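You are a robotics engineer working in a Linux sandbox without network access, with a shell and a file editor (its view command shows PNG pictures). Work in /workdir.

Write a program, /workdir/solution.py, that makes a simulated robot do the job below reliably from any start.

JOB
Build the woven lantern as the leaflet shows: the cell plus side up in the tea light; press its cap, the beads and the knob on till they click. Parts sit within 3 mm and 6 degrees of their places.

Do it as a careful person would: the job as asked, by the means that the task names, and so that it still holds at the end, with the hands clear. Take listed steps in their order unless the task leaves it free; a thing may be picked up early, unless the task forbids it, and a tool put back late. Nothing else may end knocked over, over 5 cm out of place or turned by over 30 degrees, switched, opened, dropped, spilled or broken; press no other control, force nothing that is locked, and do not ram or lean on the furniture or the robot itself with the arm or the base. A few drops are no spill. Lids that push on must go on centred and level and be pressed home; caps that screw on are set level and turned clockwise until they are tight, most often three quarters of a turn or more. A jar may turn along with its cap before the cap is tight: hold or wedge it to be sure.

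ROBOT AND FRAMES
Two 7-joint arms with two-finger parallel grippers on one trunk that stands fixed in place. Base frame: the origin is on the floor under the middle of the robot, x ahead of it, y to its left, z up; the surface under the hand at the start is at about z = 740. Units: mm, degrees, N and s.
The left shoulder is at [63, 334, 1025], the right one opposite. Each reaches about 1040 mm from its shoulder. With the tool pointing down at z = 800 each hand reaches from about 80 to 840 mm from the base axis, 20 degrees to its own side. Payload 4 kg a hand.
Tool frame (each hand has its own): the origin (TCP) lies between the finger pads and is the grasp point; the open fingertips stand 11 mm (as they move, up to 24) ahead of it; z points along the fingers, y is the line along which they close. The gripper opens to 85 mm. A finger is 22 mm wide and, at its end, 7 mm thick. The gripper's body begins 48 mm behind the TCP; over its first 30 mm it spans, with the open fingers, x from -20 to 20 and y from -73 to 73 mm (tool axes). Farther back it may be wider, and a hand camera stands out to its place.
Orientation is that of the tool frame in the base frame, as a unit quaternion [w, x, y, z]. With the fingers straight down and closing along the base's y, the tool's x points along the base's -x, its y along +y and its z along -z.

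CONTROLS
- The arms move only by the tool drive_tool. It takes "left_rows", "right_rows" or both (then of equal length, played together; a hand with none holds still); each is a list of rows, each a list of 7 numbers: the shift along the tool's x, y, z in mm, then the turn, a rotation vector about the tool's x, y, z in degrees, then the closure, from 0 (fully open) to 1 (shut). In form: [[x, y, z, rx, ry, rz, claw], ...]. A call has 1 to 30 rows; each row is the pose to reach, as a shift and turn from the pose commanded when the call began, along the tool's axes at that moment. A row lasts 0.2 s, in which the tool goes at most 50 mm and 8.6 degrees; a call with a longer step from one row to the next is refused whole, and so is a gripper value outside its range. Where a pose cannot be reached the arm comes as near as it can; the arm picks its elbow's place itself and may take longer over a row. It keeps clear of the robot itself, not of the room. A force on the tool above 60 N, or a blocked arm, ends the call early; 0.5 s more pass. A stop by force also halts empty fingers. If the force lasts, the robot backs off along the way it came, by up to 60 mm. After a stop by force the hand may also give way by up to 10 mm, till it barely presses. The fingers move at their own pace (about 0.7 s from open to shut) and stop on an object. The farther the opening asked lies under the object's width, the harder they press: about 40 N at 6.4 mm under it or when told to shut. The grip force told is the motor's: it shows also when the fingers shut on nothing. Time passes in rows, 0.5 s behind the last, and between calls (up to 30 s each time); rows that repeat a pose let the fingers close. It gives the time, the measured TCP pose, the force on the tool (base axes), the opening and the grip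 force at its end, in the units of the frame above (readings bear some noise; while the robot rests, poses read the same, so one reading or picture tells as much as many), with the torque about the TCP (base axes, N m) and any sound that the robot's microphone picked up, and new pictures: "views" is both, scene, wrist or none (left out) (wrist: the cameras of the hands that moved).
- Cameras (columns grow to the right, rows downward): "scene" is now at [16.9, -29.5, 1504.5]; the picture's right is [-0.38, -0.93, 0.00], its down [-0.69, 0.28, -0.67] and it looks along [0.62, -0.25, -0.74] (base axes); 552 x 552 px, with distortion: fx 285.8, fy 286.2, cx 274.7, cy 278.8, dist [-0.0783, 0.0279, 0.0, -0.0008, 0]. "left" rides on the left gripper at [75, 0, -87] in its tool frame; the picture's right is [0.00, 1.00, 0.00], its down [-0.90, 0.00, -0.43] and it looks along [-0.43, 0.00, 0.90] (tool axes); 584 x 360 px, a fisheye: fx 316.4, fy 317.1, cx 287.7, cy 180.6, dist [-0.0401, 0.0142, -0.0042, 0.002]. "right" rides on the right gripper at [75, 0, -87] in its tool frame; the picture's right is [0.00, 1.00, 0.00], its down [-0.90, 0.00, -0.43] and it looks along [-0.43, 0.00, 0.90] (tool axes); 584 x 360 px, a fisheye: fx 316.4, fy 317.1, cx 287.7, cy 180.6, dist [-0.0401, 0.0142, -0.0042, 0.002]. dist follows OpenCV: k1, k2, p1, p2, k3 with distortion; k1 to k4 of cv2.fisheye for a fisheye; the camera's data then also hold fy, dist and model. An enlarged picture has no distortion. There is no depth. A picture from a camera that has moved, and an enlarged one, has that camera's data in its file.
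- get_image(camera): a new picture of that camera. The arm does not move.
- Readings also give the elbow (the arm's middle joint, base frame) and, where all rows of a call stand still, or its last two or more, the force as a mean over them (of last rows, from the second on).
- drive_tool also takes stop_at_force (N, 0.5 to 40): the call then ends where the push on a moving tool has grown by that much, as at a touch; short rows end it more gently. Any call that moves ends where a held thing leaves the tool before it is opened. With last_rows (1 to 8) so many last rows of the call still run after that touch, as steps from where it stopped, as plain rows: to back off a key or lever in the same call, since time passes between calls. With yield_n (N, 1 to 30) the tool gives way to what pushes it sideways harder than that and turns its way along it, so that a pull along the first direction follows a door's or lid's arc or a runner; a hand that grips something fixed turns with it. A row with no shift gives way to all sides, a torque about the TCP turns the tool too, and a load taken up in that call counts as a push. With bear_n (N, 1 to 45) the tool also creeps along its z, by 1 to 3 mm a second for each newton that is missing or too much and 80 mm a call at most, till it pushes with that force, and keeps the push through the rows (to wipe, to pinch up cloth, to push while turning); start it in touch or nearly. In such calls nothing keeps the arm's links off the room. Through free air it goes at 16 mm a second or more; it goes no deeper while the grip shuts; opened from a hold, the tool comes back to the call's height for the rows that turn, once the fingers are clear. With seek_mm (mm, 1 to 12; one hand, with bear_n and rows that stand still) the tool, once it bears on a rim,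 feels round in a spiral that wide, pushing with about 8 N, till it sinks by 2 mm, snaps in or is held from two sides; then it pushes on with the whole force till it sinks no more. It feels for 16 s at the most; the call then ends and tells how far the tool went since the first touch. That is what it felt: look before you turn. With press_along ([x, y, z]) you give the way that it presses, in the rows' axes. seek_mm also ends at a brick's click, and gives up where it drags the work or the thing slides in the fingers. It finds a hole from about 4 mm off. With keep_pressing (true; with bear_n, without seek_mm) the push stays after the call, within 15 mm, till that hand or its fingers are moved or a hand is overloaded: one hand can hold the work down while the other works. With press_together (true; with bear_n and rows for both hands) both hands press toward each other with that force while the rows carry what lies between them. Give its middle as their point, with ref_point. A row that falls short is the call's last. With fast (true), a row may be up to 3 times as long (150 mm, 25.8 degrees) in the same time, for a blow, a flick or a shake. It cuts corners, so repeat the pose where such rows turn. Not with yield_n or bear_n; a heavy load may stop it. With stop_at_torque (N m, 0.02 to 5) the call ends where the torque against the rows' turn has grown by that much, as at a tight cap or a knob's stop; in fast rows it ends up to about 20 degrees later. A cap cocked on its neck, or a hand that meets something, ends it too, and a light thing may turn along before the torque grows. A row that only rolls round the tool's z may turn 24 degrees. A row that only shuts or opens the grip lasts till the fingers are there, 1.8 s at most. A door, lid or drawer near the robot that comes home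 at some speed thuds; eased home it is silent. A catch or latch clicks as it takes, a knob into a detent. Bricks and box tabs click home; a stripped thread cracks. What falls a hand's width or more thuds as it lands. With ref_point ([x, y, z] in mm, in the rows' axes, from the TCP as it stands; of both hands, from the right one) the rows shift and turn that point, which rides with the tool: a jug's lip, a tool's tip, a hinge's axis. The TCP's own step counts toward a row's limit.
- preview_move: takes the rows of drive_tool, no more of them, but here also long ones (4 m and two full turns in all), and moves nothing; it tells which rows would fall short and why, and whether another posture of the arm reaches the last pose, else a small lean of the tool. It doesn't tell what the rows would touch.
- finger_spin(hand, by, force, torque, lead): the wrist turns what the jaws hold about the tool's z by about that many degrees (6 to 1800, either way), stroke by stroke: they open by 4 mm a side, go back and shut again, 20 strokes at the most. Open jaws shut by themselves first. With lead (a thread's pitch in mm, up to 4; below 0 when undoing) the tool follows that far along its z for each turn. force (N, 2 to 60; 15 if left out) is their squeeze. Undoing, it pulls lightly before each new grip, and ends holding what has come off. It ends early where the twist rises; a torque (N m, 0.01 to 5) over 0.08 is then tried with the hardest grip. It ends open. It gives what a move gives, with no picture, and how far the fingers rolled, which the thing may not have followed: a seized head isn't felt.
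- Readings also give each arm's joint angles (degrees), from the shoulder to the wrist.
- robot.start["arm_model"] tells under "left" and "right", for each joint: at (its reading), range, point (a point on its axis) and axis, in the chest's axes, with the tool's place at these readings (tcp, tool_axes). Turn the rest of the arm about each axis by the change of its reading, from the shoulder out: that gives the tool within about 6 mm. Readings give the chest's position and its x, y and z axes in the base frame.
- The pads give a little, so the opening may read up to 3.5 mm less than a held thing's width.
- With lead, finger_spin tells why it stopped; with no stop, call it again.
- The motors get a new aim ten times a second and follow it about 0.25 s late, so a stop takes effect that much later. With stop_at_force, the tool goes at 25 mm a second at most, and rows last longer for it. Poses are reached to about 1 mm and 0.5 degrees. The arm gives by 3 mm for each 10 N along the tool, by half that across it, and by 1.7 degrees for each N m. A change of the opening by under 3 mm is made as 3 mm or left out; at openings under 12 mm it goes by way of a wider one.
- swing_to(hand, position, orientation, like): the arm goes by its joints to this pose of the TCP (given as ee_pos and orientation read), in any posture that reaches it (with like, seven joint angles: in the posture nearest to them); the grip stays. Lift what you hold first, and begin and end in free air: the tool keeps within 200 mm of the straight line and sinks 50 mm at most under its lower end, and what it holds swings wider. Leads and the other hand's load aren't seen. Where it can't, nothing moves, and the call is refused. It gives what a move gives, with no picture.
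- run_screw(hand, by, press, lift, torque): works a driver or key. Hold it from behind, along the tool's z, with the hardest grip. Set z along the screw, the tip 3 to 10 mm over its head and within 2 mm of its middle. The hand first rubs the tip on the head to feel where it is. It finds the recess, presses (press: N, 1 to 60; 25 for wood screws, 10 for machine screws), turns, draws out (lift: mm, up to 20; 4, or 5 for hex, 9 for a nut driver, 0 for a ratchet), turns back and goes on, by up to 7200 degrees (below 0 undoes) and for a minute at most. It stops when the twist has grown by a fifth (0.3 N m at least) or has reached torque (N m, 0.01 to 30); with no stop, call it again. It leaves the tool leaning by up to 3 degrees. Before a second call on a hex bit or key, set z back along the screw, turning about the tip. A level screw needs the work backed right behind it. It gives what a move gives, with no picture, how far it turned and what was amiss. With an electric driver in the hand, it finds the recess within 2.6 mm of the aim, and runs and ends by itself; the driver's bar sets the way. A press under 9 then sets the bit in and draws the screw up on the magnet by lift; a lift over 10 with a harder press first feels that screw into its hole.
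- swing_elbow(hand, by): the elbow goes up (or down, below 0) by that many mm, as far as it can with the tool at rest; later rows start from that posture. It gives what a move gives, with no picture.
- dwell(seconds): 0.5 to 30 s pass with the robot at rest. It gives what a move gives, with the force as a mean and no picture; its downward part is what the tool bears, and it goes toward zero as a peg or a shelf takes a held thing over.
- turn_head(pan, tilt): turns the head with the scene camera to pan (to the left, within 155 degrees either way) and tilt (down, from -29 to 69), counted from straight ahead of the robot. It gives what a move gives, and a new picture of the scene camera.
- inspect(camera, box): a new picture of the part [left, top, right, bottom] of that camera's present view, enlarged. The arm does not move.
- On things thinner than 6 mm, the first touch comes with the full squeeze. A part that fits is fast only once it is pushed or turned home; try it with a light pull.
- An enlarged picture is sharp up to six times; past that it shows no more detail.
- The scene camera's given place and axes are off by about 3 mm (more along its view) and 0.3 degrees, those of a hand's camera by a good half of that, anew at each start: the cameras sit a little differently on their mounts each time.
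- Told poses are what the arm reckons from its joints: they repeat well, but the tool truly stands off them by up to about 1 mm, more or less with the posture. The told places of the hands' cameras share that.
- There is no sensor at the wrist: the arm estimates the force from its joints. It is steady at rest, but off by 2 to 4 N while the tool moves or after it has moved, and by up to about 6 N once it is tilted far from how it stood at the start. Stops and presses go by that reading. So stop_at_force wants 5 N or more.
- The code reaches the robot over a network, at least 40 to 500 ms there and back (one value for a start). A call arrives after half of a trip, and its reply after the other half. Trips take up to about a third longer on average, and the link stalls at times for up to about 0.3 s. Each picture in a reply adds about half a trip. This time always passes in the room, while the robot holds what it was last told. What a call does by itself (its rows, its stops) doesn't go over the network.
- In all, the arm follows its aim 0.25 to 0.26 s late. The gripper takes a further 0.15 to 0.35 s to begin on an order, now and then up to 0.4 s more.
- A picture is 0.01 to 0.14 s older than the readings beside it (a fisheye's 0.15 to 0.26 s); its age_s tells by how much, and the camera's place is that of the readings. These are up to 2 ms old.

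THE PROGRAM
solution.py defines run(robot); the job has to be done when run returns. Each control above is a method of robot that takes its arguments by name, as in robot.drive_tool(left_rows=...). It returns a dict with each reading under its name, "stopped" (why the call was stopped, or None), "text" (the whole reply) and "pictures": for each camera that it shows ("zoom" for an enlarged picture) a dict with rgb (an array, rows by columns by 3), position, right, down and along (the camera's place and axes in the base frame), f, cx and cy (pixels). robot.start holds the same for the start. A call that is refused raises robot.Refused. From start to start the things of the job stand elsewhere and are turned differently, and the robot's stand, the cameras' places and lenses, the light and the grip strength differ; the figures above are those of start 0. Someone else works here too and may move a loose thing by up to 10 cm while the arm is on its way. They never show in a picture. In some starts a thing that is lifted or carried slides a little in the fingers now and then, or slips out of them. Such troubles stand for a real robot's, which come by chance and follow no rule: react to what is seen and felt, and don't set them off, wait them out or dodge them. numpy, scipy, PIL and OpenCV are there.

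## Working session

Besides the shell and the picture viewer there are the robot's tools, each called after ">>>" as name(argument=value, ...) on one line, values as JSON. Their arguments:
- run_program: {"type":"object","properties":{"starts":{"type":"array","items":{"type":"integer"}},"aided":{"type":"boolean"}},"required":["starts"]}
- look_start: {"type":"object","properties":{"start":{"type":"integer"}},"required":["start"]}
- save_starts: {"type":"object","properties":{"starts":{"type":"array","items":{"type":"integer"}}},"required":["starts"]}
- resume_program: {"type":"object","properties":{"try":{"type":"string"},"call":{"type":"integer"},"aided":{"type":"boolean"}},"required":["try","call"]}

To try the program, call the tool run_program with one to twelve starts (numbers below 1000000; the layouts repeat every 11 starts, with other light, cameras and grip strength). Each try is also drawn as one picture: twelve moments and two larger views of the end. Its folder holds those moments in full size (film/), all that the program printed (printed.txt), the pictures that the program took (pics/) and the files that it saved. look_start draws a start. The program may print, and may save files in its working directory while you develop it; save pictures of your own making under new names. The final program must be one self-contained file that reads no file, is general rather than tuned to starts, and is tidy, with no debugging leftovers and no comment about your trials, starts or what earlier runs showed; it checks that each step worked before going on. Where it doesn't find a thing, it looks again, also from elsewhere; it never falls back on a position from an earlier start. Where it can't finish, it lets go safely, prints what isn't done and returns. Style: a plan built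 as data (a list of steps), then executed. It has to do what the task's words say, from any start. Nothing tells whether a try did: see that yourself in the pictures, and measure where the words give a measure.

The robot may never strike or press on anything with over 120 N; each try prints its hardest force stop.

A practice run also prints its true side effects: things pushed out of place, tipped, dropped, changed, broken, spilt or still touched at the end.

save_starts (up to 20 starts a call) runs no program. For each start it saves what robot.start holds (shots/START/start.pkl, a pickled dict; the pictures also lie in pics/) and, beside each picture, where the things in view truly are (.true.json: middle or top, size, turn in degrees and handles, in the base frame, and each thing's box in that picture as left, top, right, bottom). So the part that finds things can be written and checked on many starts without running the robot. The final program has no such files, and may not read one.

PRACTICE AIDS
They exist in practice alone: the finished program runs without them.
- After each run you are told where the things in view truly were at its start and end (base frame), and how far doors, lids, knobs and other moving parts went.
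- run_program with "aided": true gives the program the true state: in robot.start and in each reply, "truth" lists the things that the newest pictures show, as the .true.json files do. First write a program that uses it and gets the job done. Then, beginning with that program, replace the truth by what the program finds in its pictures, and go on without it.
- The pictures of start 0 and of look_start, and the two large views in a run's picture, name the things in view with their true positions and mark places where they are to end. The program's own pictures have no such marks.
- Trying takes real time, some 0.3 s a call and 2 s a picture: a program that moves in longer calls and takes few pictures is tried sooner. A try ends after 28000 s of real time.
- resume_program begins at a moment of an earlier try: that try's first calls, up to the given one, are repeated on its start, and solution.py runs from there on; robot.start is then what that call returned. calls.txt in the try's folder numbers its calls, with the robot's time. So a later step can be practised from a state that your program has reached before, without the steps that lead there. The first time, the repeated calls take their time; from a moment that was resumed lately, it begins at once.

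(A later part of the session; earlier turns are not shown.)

```bash
cd /workdir && cat src/00_header.py src/10_geometry.py src/25_parts.py src/40_hand.py
```

```text
"""Builds the woven lantern.

PLAN lists the leaflet's steps. For each of them the right hand finds the part in its camera's pictures, picks it up,
measures how it sits in the fingers, lowers it into its seat by feel, presses it until it clicks if it is one that
does, and looks whether it sits right. The left hand only lends its camera for a second view. A part that has been
moved or has fallen is searched for, stood up if need be, and fitted anew.
"""

from dataclasses import dataclass, replace
from functools import cached_property, lru_cache
from itertools import product

import cv2
import numpy as np
from scipy.ndimage import gaussian_filter, map_coordinates
from scipy.optimize import least_squares
from scipy.spatial import ConvexHull
from scipy.spatial.transform import Rotation

RANDOM = np.random.default_rng(0)


class Trouble(Exception):
    """A step did not go as planned."""


class Missing(Trouble):
    """A part is nowhere to be had."""


# ---------------------------------------------------------------- poses (4 x 4, mm and degrees)

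def pose(position=(0, 0, 0), turn=(0, 0, 0)):
    """The pose with this position and this rotation vector."""
    T = np.eye(4)
    T[:3, :3] = Rotation.from_rotvec(np.array(turn, float), degrees=True).as_matrix()
    T[:3, 3] = position
    return T


def shift(x=0.0, y=0.0, z=0.0):
    return pose((x, y, z))


def turned(x=0.0, y=0.0, z=0.0):
    return pose(turn=(x, y, z))


def inv(T):
    return np.linalg.inv(T)


def apply(T, points):
    return np.asarray(points, float) @ T[:3, :3].T + T[:3, 3]


def turn_of(T):
    return Rotation.from_matrix(T[:3, :3]).as_rotvec(degrees=True)


def yaw_of(T):
    return float(np.degrees(np.arctan2(T[1, 0], T[0, 0])))


def lean_of(T):
    return float(np.degrees(np.arccos(np.clip(T[2, 2], -1, 1))))


def at(T, position):
    """T's orientation at another position."""
    T = T.copy()
    T[:3, 3] = position
    return T


def between(A, B, share):
    """The pose that lies this share of the way from A to B."""
    return at(A @ pose(turn=share * turn_of(inv(A) @ B)), A[:3, 3] + share * (B[:3, 3] - A[:3, 3]))


def norm(v):
    return np.linalg.norm(v, axis=-1)


def unit(v):
    v = np.asarray(v, float)
    return v / np.maximum(norm(v), 1e-9)[..., None]


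def ramp(value, none, full):
    return np.clip((value - none) / (full - none), 0, 1)


def wrap(angle, period=360.0):
    return (angle + period / 2) % period - period / 2


# ---------------------------------------------------------------- the parts of the kit (mm)

TABLE = 740.0
BASE_TOP = 26.0
POST_SPAN = 46.0
POST_HEIGHT = 102.0
FRAME_THICK = 8.0
ARCH_RADIUS = 51.0
PEDESTAL = 14.0
BEAD_PROFILE = np.array([(6.9, 0), (9, 2.8), (9.55, 5.5), (9.55, 9.7), (8.05, 13.8), (4.5, 16.5), (0, 17.2)])


def base_shape():
    """Origin: the middle of its top."""
    shape = Shape().rectangle(0, 0, 0, 58, 58, 6).circle(25.4, 7, 36).box((-58, 58), (-58, 58), (-16, 0))
    for i, j in CORNERS:
        shape.rectangle(i * POST_SPAN, j * POST_SPAN, 0, 5.1, 5.1, 1.7)
    return shape.tube(20.5, 25.4, 0, 7)


def jig_shape():
    """Origin: that of the base."""
    return Shape().box((-66, 66), (-66, 66), (-BASE_TOP, -7))


def body_shape():
    shape = Shape().drum(19, 0, 9).circle(19, 0).circle(19, 9).circle(16.5, 14).circle(5, 10.3, 30)
    return shape.tube(13.7, 16.5, 9, 14)


def cell_shape():
    return Shape().drum(12.25, 0, 5).circle(12.25, 0.7, 24).circle(12.25, 5, 72)


def cap_shape():
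    flame = np.vstack([r * ring(8) + (0, 0, z) for r, z in ((2, 11), (4.5, 18), (3.8, 24), (0.8, 31))])
    return Shape().drum(19.4, 0, 11).outlines(19.4, 0, 11, 2).circle(19.4, 0, 60).circle(19.4, 11, 60).solid(flame)


def shade_shape():
    return Shape().tube(26, 28.3, 0, 70).outlines(28.3, 0, 70, 4).circle(28.3, 0, 60).circle(28.3, 70, 60)


def post_shape():
    """Origin: where the tenon meets the shaft."""
    shape = Shape().drum(3, POST_HEIGHT, POST_HEIGHT + 18).outlines(3, POST_HEIGHT, POST_HEIGHT + 15, 1.5)
    shape.box((-3, 3), (-3, 3), (0, POST_HEIGHT)).box((-4.7, 4.7), (-4.7, 4.7), (-12, 0))
    for i, j in CORNERS:
        shape.box((1.8 * i, 7 * i), (1.8 * j, 7 * j), (0, POST_HEIGHT))
        shape.line([(6.85 * i, 6.85 * j, 1), (6.85 * i, 6.85 * j, POST_HEIGHT - 1)], 4)
        for x, y in ((1.9 * i, 6.9 * j), (6.9 * i, 1.9 * j)):
            shape.line([(x, y, 1), (x, y, POST_HEIGHT - 5)], 7)
        shape.line([(4.7 * i, 4.7 * j, -10.5), (4.7 * i, 4.7 * j, -1)], 1.5)
        shape.line([(2 * i, 6.9 * j, 0), (6.9 * i, 6.9 * j, 0), (6.9 * i, 2 * j, 0)], 1.6)
        shape.rectangle(4.95 * i, 4.95 * j, POST_HEIGHT, 2, 2, 1.3)
    return shape


def panel_shape():
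    """Origin: the middle of its lower edge, which runs along x."""
    half = [(39.2, 0), (42.4, 3.2), (42.4, 96.8), (39.2, 100)]
    outline = half + [(-x, z) for x, z in half[::-1]]
    shape = Shape().solid([(x, y, z) for x, z in outline for y in (-1.2, 1.2)])
    for y in (-1.2, 1.2):
        shape.line([(x, y, z) for x, z in outline], 3, closed=True)
    for x, z in outline:
        shape.line([(x, -0.8, z), (x, 0.8, z)], 0.4)
    return shape


def frame_shape():
    shape = Shape()
    for z in (0, FRAME_THICK):
        shape.rectangle(0, 0, z, 58, 58, 6).rectangle(0, 0, z, 31, 31, 6)
    for i, j in CORNERS:
        shape.rectangle(i * POST_SPAN, j * POST_SPAN, FRAME_THICK, 3.5, 3.5, 2.4)
    for s in (-1, 1):
        shape.box((-58, 58), (31 * s, 58 * s), (0, FRAME_THICK)).box((31 * s, 58 * s), (-58, 58), (0, FRAME_THICK))
        shape.rectangle(44 * s, 0, FRAME_THICK, 5.3, 1.9, 2.6).rectangle(0, 44 * s, FRAME_THICK, 1.9, 5.3, 2.6)
    return shape


def arch_shape():
    """Origin: the middle between its feet, which lie along x."""
    shape = Shape()
    bow = np.array([(np.cos(a), 0, np.sin(a)) for a in np.radians(np.arange(0, 181, 5))])
    for y in (-1.5, 1.5):
        for radius in (ARCH_RADIUS - 14, ARCH_RADIUS):
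            shape.line(radius * bow[:18] + (0, y, 0), 4).line(radius * bow[19:] + (0, y, 0), 4)
        for x in (-44, 44):
            shape.line([(x - 5, y, 0), (x - 5, y, -5), (x - 3.5, y, -7), (x + 3.5, y, -7), (x + 5, y, -5),
                        (x + 5, y, 0)], 2.5)
    shape.box((-49, -39), (-1.5, 1.5), (-7, 0)).box((39, 49), (-1.5, 1.5), (-7, 0))
    for k in range(0, 36, 3):
        shape.solid([r * c + (0, y, 0) for r in (ARCH_RADIUS - 13.6, ARCH_RADIUS) for y in (-1.5, 1.5)
                     for c in bow[max(k - 1, 0):k + 4]])
    return shape


def bead_shape(scale):
    """Origin: the middle of its flat side, which has the hole."""
    return Shape().ball(scale * BEAD_PROFILE).circle(3.2, 0, 24)


BASE, JIG = base_shape(), jig_shape()
POST_RACK = Shape().box((-46, 46), (-46, 46), (0, 18))
CARD_RACK = Shape().box((-61, 61), (-131, 131), (0, 21))
# ---------------------------------------------------------------- the hands

WIDEST = 85.0
PLAY, RELEASE = 13.0, 10.0     # how much wider than a part the fingers open, to take it and to let it go
CAMERA_AT = np.array([75.0, 0.0, -87.0])
CAMERA_ALONG = np.array([-0.432, 0.0, 0.902])
WRIST_BEHIND, WRIST_NEAREST = 310.0, 250.0
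UPPER_ARM, FOREARM, ARM_LENGTH = 421.0, 314.0, 724.0


def tool(position, yaw=180.0, tilt=0.0):
    """A tool pose, fingers down. At yaw 180 the camera is on the far side; tilt swings the fingers toward it."""
    return pose(position, (0, 0, yaw)) @ turned(y=180 + tilt)


def swing_of(T):
    """The rotation vector that swings the fingers from straight down to the way they point at T."""
    return unit(np.cross(T[:3, 2], UP)) * (180 - lean_of(T))


def heading(T):
    """The yaw of a tool pose, counted the way that the right wrist can turn."""
    return (yaw_of(pose(turn=-swing_of(T)) @ T) + 200) % 360 - 20


def under_way(A, B, share):
    """A tool pose between two others that asks no more of the wrist than they do."""
    position, swing, yaw = ((1 - share) * a + share * b for a, b in
                            ((A[:3, 3], B[:3, 3]), (swing_of(A), swing_of(B)), (heading(A), heading(B))))
    return pose(position, swing) @ tool((0, 0, 0), yaw)


def looking_at(point, distance, yaw=180.0, tilt=0.0):
    """The tool pose that has this point in the middle of the hand camera's picture."""
    return tool(point, yaw, tilt) @ pose(-CAMERA_AT - distance * CAMERA_ALONG)


def way_out(T):
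    """The steepest way up along the faces of the pads."""
    return unit(UP - T[2, 1] * T[:3, 1])


def fingertips(width):
    """How far the fingertips stand ahead of the TCP at this opening."""
    return float(np.sqrt(57.1 ** 2 - (width / 2 - 5.5) ** 2)) - 32.6


def gripper_solids(width):
    """The corners of the convex pieces of the fingers, the gripper's body with the wrist, and the camera."""
    tip, gap = fingertips(width), width / 2
    boxes = [((-40, 40), (-43, 43), (-330, -100)), ((-20, 20), (-30, 30), (-100, -48)),
             ((60, 100), (-17, 17), (-120, -84)), ((-54, -30), (-17, 17), (-122, -84))]
    links = ((gap + 1, tip - 37), (gap + 29, tip - 44), (gap + 33, tip - 50), (63 + gap / 3, -62), (40, -95), (3, -80))
    solids = [[68 * unit(way) - WRIST_BEHIND * UP for way in product((-1, 0, 1), repeat=3) if any(way)]]
    for s in (-1, 1):
        boxes += [((-11, 11), (s * gap, s * (gap + 7)), (tip - 38, tip)),
                  ((-8, 8), (s * (gap + 6), s * (gap + 14)), (tip - 40, tip - 6))]
        solids.append([(x, s * y, z) for x in (-19, 19) for y, z in links])
    return [np.array(corners, float) for corners in solids + [list(product(*box)) for box in boxes]]


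@lru_cache(maxsize=None)
def gripper_shape(width):
    shape = Shape()
    for corners in gripper_solids(width):
        shape.solid(corners)
    return shape


@lru_cache(maxsize=None)
def gripper_skin(width):
    """Points on the outside of the gripper and the wrist, in the tool frame."""
    clouds = []
    for corners in gripper_solids(width):
        pitch = 3.0 if corners[:, 2].max() > 0 else 7.0 if corners[:, 2].min() > -200 else 14.0
        for a, b, c in corners[ConvexHull(corners).simplices]:
            u, v = np.meshgrid(*[np.linspace(0, 1, int(norm(end - a) / pitch) + 2) for end in (b, c)])
            u, v = u[u + v < 1.001, None], v[u + v < 1.001, None]
            clouds.append(a + u * (b - a) + v * (c - a))
    return np.unique(np.vstack(clouds).round(1), axis=0)


class Hand:
    """One arm with its gripper and camera, moved by poses in the base frame."""

    def __init__(self, robot, side):
        self.robot, self.side = robot, side
        start = robot.start
        self.shoulder = np.add(start["chest position"], start["arm_model"][side]["point"][1])
        self.mount = np.eye(4)
        self.clicks, self.remaining = 0, []
        self.read(start)
        self.aim = self.pose
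        self.opening = min(self.width, WIDEST)
        self.lens = View(start["pictures"][side])
        self.camera_on_tool = inv(self.pose) @ self.lens.told

    @property
    def thing(self):
        return gripper_shape(self.width), self.pose

    def read(self, reply):
        w, x, y, z = reply[self.side + "_orientation"]
        self.pose = pose(reply[self.side + "_ee_pos"], Rotation.from_quat([x, y, z, w]).as_rotvec(degrees=True))
        self.force = np.array(reply[self.side + "_contact_force"], float)
        self.width = reply[self.side + "_width"]
        self.squeeze = reply[self.side + "_gripper_force"]
        self.joints = np.array(reply[self.side + "_joint angles"], float)
        self.stopped = reply["stopped"] or ("out of reach" if "out of reach" in reply["text"] else None)
        self.clicks += "snap" in str(reply.get("heard"))
        devread(self, reply)  #DEV

    def drive(self, poses, **options):
        """Run one call through these poses."""
        claw = float(np.clip(1 - self.opening / WIDEST, 0, 1))
        steps = [inv(self.aim) @ T for T in poses]
        rows = [[*map(float, step[:3, 3]), *map(float, turn_of(step)), claw] for step in steps]
        self.read(self.robot.drive_tool(**{self.side + "_rows": rows}, **options))
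        off = norm(self.pose[:3, 3] - poses[-1][:3, 3]) + norm(turn_of(inv(self.pose) @ poses[-1]))
        pushed = norm(self.force) > 5
        if self.stopped or "bear_n" in options or (off > 3.5 and not pushed):
            self.aim = self.pose
        else:
            self.aim = poses[-1] if pushed else between(poses[-1], self.pose, 0.4)

    def move(self, *waypoints, step=40.0, **options):
        """Go straight from waypoint to waypoint, by at most step mm a row. False if something stopped it."""
        poses, here = [], self.aim
        for goal in waypoints:
            count = int(np.ceil(max(norm(goal[:3, 3] - here[:3, 3]) / step, norm(turn_of(inv(here) @ goal)) / 8, 1)))
            poses += [between(here, goal, (k + 1) / count) for k in range(count)]
            here = goal
        while poses:
            rows, poses = poses[:29], poses[29:]
            self.drive(rows + rows[-1:], **options)
            gaps = [norm(T[:3, 3] - self.aim[:3, 3]) + norm(turn_of(inv(T) @ self.aim)) for T in rows]
            if self.stopped or (poses and gaps[-1] > 4):
                self.remaining = rows[int(np.argmin(gaps)):] + poses
                return False
            if poses:
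                self.aim = rows[-1]
        return True

    def settle(self, goal, points=((0, 0, 20),), within=(0.6, 0.6, 0.7), axes=np.eye(3)):
        """Approach the goal anew, which beats the arm's dead band, until these points of the tool frame are there."""
        for _ in range(5):
            off = (apply(self.pose, points) - apply(goal, points)) @ axes
            if self.stopped or (np.abs(off) < within).all():
                return
            self.drive([shift(0, 1.5, 3) @ goal] * 2 + [goal] * 2)
        note('   unsettled', off.round(2).tolist())  #DEV

    def swing_to(self, goal, **options):
        """Go by the joints, where a straight way fails. It needs much free room."""
        x, y, z, w = map(float, Rotation.from_matrix(goal[:3, :3]).as_quat())
        try:
            self.read(self.robot.swing_to(hand=self.side, position=goal[:3, 3].tolist(), orientation=[w, x, y, z],
                                          **options))
        except self.robot.Refused as refusal:
            raise Trouble(f"the {self.side} arm is stuck") from refusal
        self.aim = self.pose

    def raise_elbow(self):
        if abs(self.joints[2]) > 30:
            self.read(self.robot.swing_elbow(hand=self.side, by=200))
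            self.aim, self.stopped = self.pose, None
            note('   elbow', self.joints)  #DEV

    def spare_reach(self, T):
        return ARM_LENGTH - norm(apply(T, (0, 0, -WRIST_BEHIND)) - self.shoulder)

    def posture(self, T):
        """The right arm's joint angles at this pose, with its elbow up."""
        span = apply(T, (0, 0, -WRIST_BEHIND)) - self.shoulder
        length = np.clip(norm(span), WRIST_NEAREST, ARM_LENGTH)
        pan, lean, rise, bend = np.degrees([
            np.arctan2(span[1], span[0]), np.arccos(unit(span)[2]),
            np.arccos((UPPER_ARM ** 2 + length ** 2 - FOREARM ** 2) / (2 * UPPER_ARM * length)),
            np.arccos((length ** 2 - UPPER_ARM ** 2 - FOREARM ** 2) / (2 * UPPER_ARM * FOREARM))])
        W = turned(y=rise - lean - bend) @ turned(z=-pan) @ T
        twist, roll = -np.degrees([np.arctan2(W[1, 2], W[0, 2]), np.arctan2(-W[2, 1], W[2, 0])])
        level = heading(T) - 180 - pan
        return np.array([pan, lean - rise, 0, bend, twist, lean_of(W), level + wrap(roll - level)])

    def can_take_up(self, T):
        """Whether the arm gets to this pose with its wrist clear of the trunk and no joint near its end."""
        wrist = apply(T, (0, 0, -WRIST_BEHIND))
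        if self.spare_reach(T) < 0 or norm((wrist - self.shoulder)[:2]) < WRIST_NEAREST or norm(wrist[:2]) < 340:
            return False
        twist, pitch, roll = self.posture(T)[4:]
        return wrist[1] < 60 and abs(twist) < 115 and 15 < pitch < 110 and abs(roll) < 150 and 10 < heading(T) < 330

    def within_reach(self, T):
        """T, shifted at the same height if it lies too far from the shoulder or too close to it."""
        outward = (apply(T, (0, 0, -WRIST_BEHIND)) - self.shoulder) * (1, 1, 0)
        T = pose(max(0, WRIST_NEAREST + 1 - norm(outward)) * unit(outward)) @ T
        for _ in range(int(norm(outward) / 2)):
            if self.spare_reach(T) >= 0:
                break
            T = pose(-2 * unit(outward)) @ T
        return T

    def grip(self, opening):
        self.opening = opening
        self.drive([self.aim] * 3)
        if self.stopped:
            self.drive([self.aim] * 3)

    def grip_gently(self, width):
        """Grip a frail thing no harder than it takes. The fingers heed only large changes, so they start afresh."""
        self.grip(width - 3)
        for under in (4, 5):
            if self.squeeze < 4:
                self.grip(width + PLAY)
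                self.grip(width - under)

    def grips(self, width):
        """Whether the fingers press on something that may be this wide."""
        return self.width > width / 2 and self.squeeze > 1.5

    def picture(self):
        return View(self.robot.get_image(camera=self.side)["pictures"][self.side], self.mount)

    def enlarged(self, points, margin=10.0):
        """An enlarged picture that shows these points and margin mm around them."""
        self.lens.camera = self.pose @ self.camera_on_tool @ self.mount
        points = np.atleast_2d(points)
        size = np.array(self.lens.rgb.shape[1::-1])
        pixels = np.clip(self.lens.project(points), 0, size)
        low, high = pixels.min(axis=0), pixels.max(axis=0)
        half = max(48, (high - low).max() / 2 + margin * self.lens.focal[0] / norm(points - self.lens.eye).min())
        middle = np.clip((low + high) / 2, np.minimum(half, size / 2), size - np.minimum(half, size / 2))
        box = np.concatenate([np.maximum(middle - half, 0), np.minimum(middle + half, size)])
        reply = self.robot.inspect(camera=self.side, box=[int(round(v)) for v in box])
        return View(reply["pictures"]["zoom"], self.mount, [self.thing])
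```

```bash
cd /workdir && cat src/60_kinds.py src/62_strays.py
```

```text
# ---------------------------------------------------------------- the kinds of parts, and the plan

@dataclass(frozen=True, eq=False)
class Kind:
    """How a kind of part is handled. Lengths are in the part's own frame."""
    name: str
    shape: Shape
    width: float            # between the pads
    grips: tuple            # where the pads may meet it: point, line of closing, awkwardness
    depth: float            # how far the fingertips reach past that point
    entry: float            # from its first touch to its seat
    play: tuple = (1.0, 1.0)    # how far off along x and y it still goes in
    period: float = 0.0     # the turn after which it looks the same; 0 if it is round
    feet: tuple = ((0, 0, 0),)  # the points that have to meet their places
    drop: float = 0.0       # how far above its seat the fingers have to stop
    guided: float = 2.2     # how much higher than that it may be let go
    lift: float = 8.0       # straight up, to get it free
    crown: tuple = ()       # the points where it may be pressed down
    push: float = 11.0      # how hard, unless it clicks
    clicks: bool = False
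    reversible: bool = False    # whether it is the same upside down

    @property
    def is_ball(self):
        return bool(self.shape.balls)


def round_grips(z):
    return tuple(((0, 0, z), axis, 0) for axis in ring(24)[:12])


X, Y = (1, 0, 0), (0, 1, 0)
TEA_LIGHT = Kind("tea light", body_shape(), 38, round_grips(6), depth=3, entry=7, drop=4, crown=((0, 0, 14),), push=25)
CELL = Kind("cell", cell_shape(), 24.5, round_grips(3.5), depth=2, entry=3.7, drop=2.2, crown=((0, 0, 5),), push=35)
CAP = Kind("cap", cap_shape(), 38.8, round_grips(7), depth=5, entry=5, play=(0.8, 0.8), drop=1.5,
           crown=((0, 0, 11),), clicks=True)
SHADE = Kind("shade", shade_shape(), 56.6, round_grips(56), depth=12, entry=7, play=(0.8, 0.8), reversible=True)
POST = Kind("post", post_shape(), 14, tuple(((0, 0, z), axis, 88 - z) for z in (88, 55, 20) for axis in (X, Y)),
            depth=12, entry=12, period=90, feet=((0, 0, -12),), guided=7, lift=18, crown=((0, 0, 120),))
PANEL = Kind("panel", panel_shape(), 2.4,
             tuple(((x, 0, z), Y, (x / 10) ** 2 + 10 * (abs(x) > 10) + 2 * (z - 81))
                   for z in (81, 91) for x in (0, -10, 10, -22, 22, -33, 33)),
             depth=9, entry=POST_HEIGHT, play=(0.9, 0.6), period=180, feet=((-42, 0, 0), (42, 0, 0)), guided=70,
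             lift=21, crown=((0, 0, 100),), reversible=True)
FRAME = Kind("frame", frame_shape(), 27,
             tuple((44.5 * out + aside * np.cross(UP, out) + 5 * UP, out, abs(aside) / 2)
                   for out in ring(4) for aside in (0, -14, 14)),
             depth=3.5, entry=18, period=90, feet=tuple((POST_SPAN * i, POST_SPAN * j, 0) for i, j in CORNERS),
             guided=9, crown=tuple(44.5 * ring(4) + FRAME_THICK * UP), reversible=True)
BEAD = Kind("bead", bead_shape(1), 18.8, round_grips(8.5), depth=6, entry=10, drop=1.5,
            crown=((0, 0, 17.4),), clicks=True)
ARCH = Kind("arch", arch_shape(), 3, (((0, 0, 44), Y, 0), ((-19, 0, 41), Y, 6), ((19, 0, 41), Y, 6)), depth=15,
            entry=7, play=(1.0, 0.4), period=180, feet=((-44, 0, -7), (44, 0, -7)), lift=21,
            crown=((-19, 0, 49), (19, 0, 49)))
ARCH_BY_ITS_LEG = replace(ARCH, width=14, depth=3, grips=tuple(
    (44 * out, out, 20) for out in ring(24)[np.ix_((1, 2, 10, 11), (0, 2, 1))]))
KNOB = Kind("knob", bead_shape(1.31), 24.8, round_grips(11), depth=7.5, entry=9, drop=1.5,
            crown=((0, 0, 22.8),), clicks=True)


@dataclass(eq=False)
class Part:
    kind: Kind
    pose: np.ndarray
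    colour: str = ""

    @property
    def thing(self):
        return self.kind.shape, self.pose

    @property
    def corners(self):
        return apply(self.pose, self.kind.shape.corners)

    @property
    def middle(self):
        return apply(self.pose, self.kind.shape.middle)

    @property
    def radius(self):
        return norm(self.corners - self.middle).max()

    @property
    def stands(self):
        return lean_of(self.pose) < 0.1

    def moved_to(self, T):
        return Part(self.kind, T, self.colour)

    def upended(self):
        return self.moved_to(self.pose @ pose(self.kind.shape.corners.max(axis=0) * UP, (0, 180, 0)))

    def serves(self, step):
        return (self.kind, self.colour) == (step.kind, step.colour)


@dataclass(frozen=True)
class Step:
    name: str
    kind: Kind
    place: tuple            # x, y, z and turn, from the middle of the base's top
    on: tuple = ()          # the parts that take it, if the base doesn't
    colour: str = ""


def post_name(i, j):
    return f"{'far' if i > 0 else 'near'} {'left' if j > 0 else 'right'} post"


DECK = POST_HEIGHT + FRAME_THICK
POST_ORDER = ((1, -1), (-1, -1), (1, 1), (-1, 1))
PLAN = [
    Step("tea light", TEA_LIGHT, (0, 0, 0, 0)),
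    Step("cell", CELL, (0, 0, 10.3, 0), ("tea light",)),
    Step("cap", CAP, (0, 0, 9, 0), ("tea light",)),
    Step("shade", SHADE, (0, 0, 0, 0)),
    *[Step(post_name(i, j), POST, (POST_SPAN * i, POST_SPAN * j, 0, 0)) for i, j in POST_ORDER],
    Step("far panel", PANEL, (POST_SPAN, 0, 0, 90), (post_name(1, 1), post_name(1, -1)), "red"),
    Step("right panel", PANEL, (0, -POST_SPAN, 0, 0), (post_name(1, -1), post_name(-1, -1)), "blue"),
    Step("left panel", PANEL, (0, POST_SPAN, 0, 0), (post_name(1, 1), post_name(-1, 1)), "blue"),
    Step("near panel", PANEL, (-POST_SPAN, 0, 0, 90), (post_name(-1, 1), post_name(-1, -1)), "red"),
    Step("frame", FRAME, (0, 0, POST_HEIGHT, 0), tuple(post_name(i, j) for i, j in CORNERS)),
    *[Step("bead on the " + post_name(i, j), BEAD, (POST_SPAN * i, POST_SPAN * j, DECK, 0), ("frame",))
      for i, j in POST_ORDER],
    Step("red arch", ARCH, (0, 0, DECK, 0), ("frame",), "red"),
    Step("blue arch", ARCH, (0, 0, DECK, 90), ("frame",), "blue"),
    Step("knob", KNOB, (0, 0, DECK + ARCH_RADIUS, 0), ("blue arch",)),
]
STEPS = {step.name: step for step in PLAN}

# ---------------------------------------------------------------- finding a part that has fallen, however it lies

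WHITE = ("white", "pale")
MATERIALS = {"tea light": WHITE, "cell": ("grey", *WHITE), "cap": WHITE, "shade": ("straw", *WHITE), "post": ("wood",),
             "frame": ("wood",), "bead": ("gold",), "knob": ("red",)}


def changes(view, earlier):
    """How much each pixel differs from an earlier picture from that place."""
    ahead = apply(view.camera, 400 * UP)
    slide = np.column_stack([np.eye(2), view.project(ahead) - earlier.project(ahead)])
    now, then = (np.log(cv2.GaussianBlur(rgb.astype(np.float32), (0, 0), 0.8) + 25)
                 for rgb in (view.rgb, cv2.warpAffine(earlier.rgb, slide, earlier.rgb.shape[1::-1])))
    then += np.median(now - then, axis=(0, 1))
    gap = np.max([np.maximum(a - cv2.dilate(b, None), cv2.erode(b, None) - a) for a, b in ((now, then), (then, now))],
                 axis=(0, 3))
    return cv2.morphologyEx(cv2.dilate(ramp(gap, 0.05, 0.13), None), cv2.MORPH_CLOSE, np.ones((11, 11)))


def silhouettes(view, things):
    mask = np.zeros(view.rgb.shape[:2], np.float32)
    for shape, T in things:
        for hull in shape.hulls:
            cv2.fillConvexPoly(mask, cv2.convexHull(view.project(apply(T, hull)).astype(np.int32)), 1)
    return mask


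class Evidence:
    """For the room above the table: how well a survey's pictures allow that a part's material is there."""

    CELL = 3.0

    def __init__(self, survey, part, known, table, changed):
        self.origin = np.array([survey.xs[0], survey.ys[0], table - 6])
        size = (np.array([np.ptp(survey.xs), np.ptp(survey.ys), 200]) / self.CELL).astype(int)
        self.masks = []
        for view, colours, new in zip(survey.views, survey.colours, changed):
            material = np.max([colours[name] for name in MATERIALS.get(part.kind.name, [part.colour])], axis=0)
            weave = np.ones((13, 13) if part.kind is PANEL else (5, 5))
            material = cv2.morphologyEx(material, cv2.MORPH_CLOSE, weave) * survey.unhidden * new / 255
            self.masks.append((view, material, np.maximum(1 - survey.unhidden, silhouettes(view, known))))
        self.grid, length = np.zeros(size, np.float32), 2 * part.radius + 5
        for level in range(2, size[2]):
            cells, likely = self.allowed(np.indices((*size[:2], 1)).reshape(3, -1).T + (0, 0, level))
            points = self.origin + self.CELL * cells
            room = clearance(points, known, length)
            self.grid[tuple(cells.T)] = likely * (room > 0) * (np.minimum(room, points[:, 2] - table) < length)

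    def allowed(self, cells):
        """Those cells that no picture rules out, and how clearly the best three pictures show the material there."""
        least, seen = np.ones(len(cells)), np.zeros((3, len(cells)))
        for view, material, covered in self.masks:
            pixels = view.project(self.origin + self.CELL * cells)[:, ::-1].round()
            pixels = tuple(np.clip(pixels, 0, np.array(covered.shape) - 1).astype(int).T)
            seen = np.sort([*seen, material[pixels] * (1 - 0.4 * covered[pixels])], axis=0)[1:]
            least = np.minimum(least, np.maximum(material[pixels], covered[pixels]))
            cells, seen, least = cells[least > 0.05], seen[:, least > 0.05], least[least > 0.05]
        likely = least * seen.mean(axis=0)
        return cells[likely > 0.05], likely[likely > 0.05]

    def at(self, places, turns, probes, blur):
        """The evidence at these probe points, for each of many poses."""
        grid, found = gaussian_filter(self.grid, blur), []
        for some in np.array_split(np.arange(len(places)), 30):
            points = (places[some] - self.origin)[:, None] + probes @ turns[some].as_matrix().transpose(0, 2, 1)
            found.append(map_coordinates(grid, np.moveaxis(points, -1, 0) / self.CELL, order=1))
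        return np.vstack(found)


def likely_poses(evidence, shape):
    """Poses in which the shape is filled with its material and has none around it, as (score, pose), the best first."""
    cloud = RANDOM.uniform(shape.corners.min(axis=0) - 8, shape.corners.max(axis=0) + 8, (20000, 3))
    gap, middle = shape.distance(cloud), shape.middle
    probes = np.vstack([cloud[gap < 0][:70], cloud[(gap > 4) & (gap < 8)][:70]]) - middle

    def scores(places, turns, blur):
        inside, around = evidence.at(places, turns, probes, blur).reshape(-1, 2, 70).mean(axis=2).T
        sunk = turns.as_matrix()[:, 2] @ probes[:70].T < evidence.origin[2] + 3 - places[:, 2:]
        return inside - 0.8 * around - 2 * sunk.mean(axis=1)

    count, cells = 60000, np.argwhere(evidence.grid >= 0.4 * evidence.grid.max())
    angles = RANDOM.uniform(0, 360, (count, 3))
    angles[::2, :2] = 90 * (angles[::2, :2] // 90)
    turns = Rotation.from_euler("zxz", angles, degrees=True)
    places = evidence.origin + evidence.CELL * RANDOM.choice(cells, count)
    places -= turns.apply(RANDOM.choice(probes[:70], count))
    order = np.argsort(-scores(places, turns, 1.0))
    best = order[np.sort(np.unique(places[order] // 12, axis=0, return_index=True)[1])[:120]]
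    for step in np.geomspace(6, 0.7, 16):
        parents = np.repeat(best, 50)
        change = step * RANDOM.normal(size=(len(parents), 6)) * (np.arange(len(parents)) % 50 / 50)[:, None]
        places = places[parents] + change[:, :3]
        turns = Rotation.from_rotvec(change[:, 3:] / probes.std()) * turns[parents]
        merit = scores(places, turns, step / 6)
        best = merit.reshape(-1, 50).argmax(axis=1) + 50 * np.arange(len(best))
    found = []
    for k in best[np.argsort(-merit[best])]:
        if all(norm(places[k] - apply(T, middle)) > np.median(norm(probes)) + 5 for _, T in found):
            found.append((merit[k], pose(places[k], turns[k].as_rotvec(degrees=True)) @ pose(-middle)))
    return found


def turned_about_middle(shape, T, turn):
    return T @ pose(shape.middle, turn) @ pose(-shape.middle)


def how_it_lies(kind, guess, views, others):
    """Try every way up at about this pose; gives the pose that the pictures bear out best, and how well."""
    shape = kind.shape
    if kind.period:
        starts = [turned_about_middle(shape, guess, (0, 180 * (k % 2), 0)) for k in range(36)]
        starts = [turned_about_middle(shape, T, k // 2 * np.array([0, 90 * (kind is PANEL), 25 * (kind is POST)]))
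                  for k, T in enumerate(starts)]
        starts = [pose(RANDOM.normal(0, k / 5, 3)) @ turned_about_middle(shape, T, RANDOM.normal(0, k / 4, 3))
                  for k, T in enumerate(starts)]
        spread = (3, 3, 3, 4, 4, 12 if kind is POST else 4)
    else:
        turns = [(0, 0, 0), (180, 0, 0)] + [lean * axis for lean in (30, 60, 90, 120, 150) for axis in ring(12)]
        starts = [pose(apply(guess, shape.middle), turn) @ pose(-shape.middle) for turn in turns]
        spread = (3, 3, 3, 7, 7, 0)

    def refined(T, share):
        T, quality = fit(shape, T, np.multiply(spread, share), views, others, T @ pose(shape.middle))
        return (quality - 0.35) * sum(len(visible_edges(shape, T, view, others)[0]) for view in views), quality, T

    tries = sorted((refined(T, 1) for T in starts), key=lambda t: -t[0])
    tries += [refined(T, share) for _, _, T in tries[:3] for share in (1, 0.4)]
    _, quality, T = max(tries, key=lambda t: t[0])
    return T, quality


def is_credible(part, views, others, bench):
    """Whether enough of the part is in sight, and it rests on the table or on these things without sinking in."""
    points = np.vstack([part.corners, apply(part.pose, part.kind.shape.points)])
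    shown, whole = (sum(len(visible_edges(*part.thing, view, things)[0]) for view in views) for things in (others, ()))
    height = points[:, 2].min() - bench.table
    supports = [thing for thing in others if thing[0] not in dict(bench.bounds)]
    borne = height < 25 or clearance(points, supports).min() < 4
    sunk = height < -4 or (part.kind.name in LOOKS and clearance(points, others).min() < -4)
    note('  credible', shown, whole, clearance(points, others).min().round(1), height.round(1), borne)  #DEV
    return shown > 0.35 * whole and borne and not sunk


def facing(part, view):
    return part.pose[:3, 2] @ unit(view.eye - part.middle)


def face_of(cell, views):
    """What the cell shows on the side that is taken for its top: "plus", "blank", or None if it is no cell."""
    rings = apply(cell.pose, [radius * ring(48) + 5 * UP for radius in (2.8, 3.3, 3.8, 4.3, 7.5)])
    crosses, dots, best = [], [], max(facing(cell, view) for view in views)
    for view in (view for view in views if facing(cell, view) > best - 0.15):
        tones = 20 + sample(view.rgb, view.project(rings)).mean(axis=2)
        waves = np.abs(np.fft.rfft(tones[:-1].mean(axis=0)))
        crosses.append(waves[4] / waves[0] / max(best, 0.3))
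        dots.append(abs(tones[:-1].mean() / tones[-1].mean() - 1))
    note('  plus', np.round(crosses, 2).tolist(), np.round(dots, 2).tolist())  #DEV
    return "plus" if np.median(crosses) > 0.065 else "blank" if np.median(dots) < 0.1 else None


def looks_right(part, views, others):
    """Whether a cell shows its plus, and a card its colour all along its outline."""
    if not part.colour:
        return part.kind is not CELL or face_of(part, views[:1]) == "plus"
    shares = []
    for view in views:
        coloured = cv2.dilate(colour_maps(view.rgb, np.full(3, 70))[part.colour], np.ones((9, 9)))
        pixels = view.project(apply(part.pose, visible_edges(*part.thing, view, others)[0])).astype(int)
        shares += list(coloured[pixels[:, 1], pixels[:, 0]] / 255)
    note('  colour', np.mean(shares).round(2))  #DEV
    return np.mean(shares) > 0.5


def at_rest(part, views, table):
    """The part, with its measured pose set right by what is known of how such a thing can lie; or None."""
    kind = part.kind
    if kind.reversible or kind is CELL:
        part = max(part, part.upended(), key=lambda guise: max(facing(guise, view) for view in views))
    face = face_of(part, views) if kind is CELL else "any"
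    if lean_of(part.pose) < (35 if kind.is_ball else 2.5 if kind.period else 5):
        part = part.moved_to(pose(part.middle - kind.shape.middle, (0, 0, yaw_of(part.pose))))
    if face == "blank":
        part = part.upended()
    gap = part.corners[:, 2].min() - table
    return part.moved_to(shift(z=-gap * (gap < 2.5)) @ part.pose) if face else None
```

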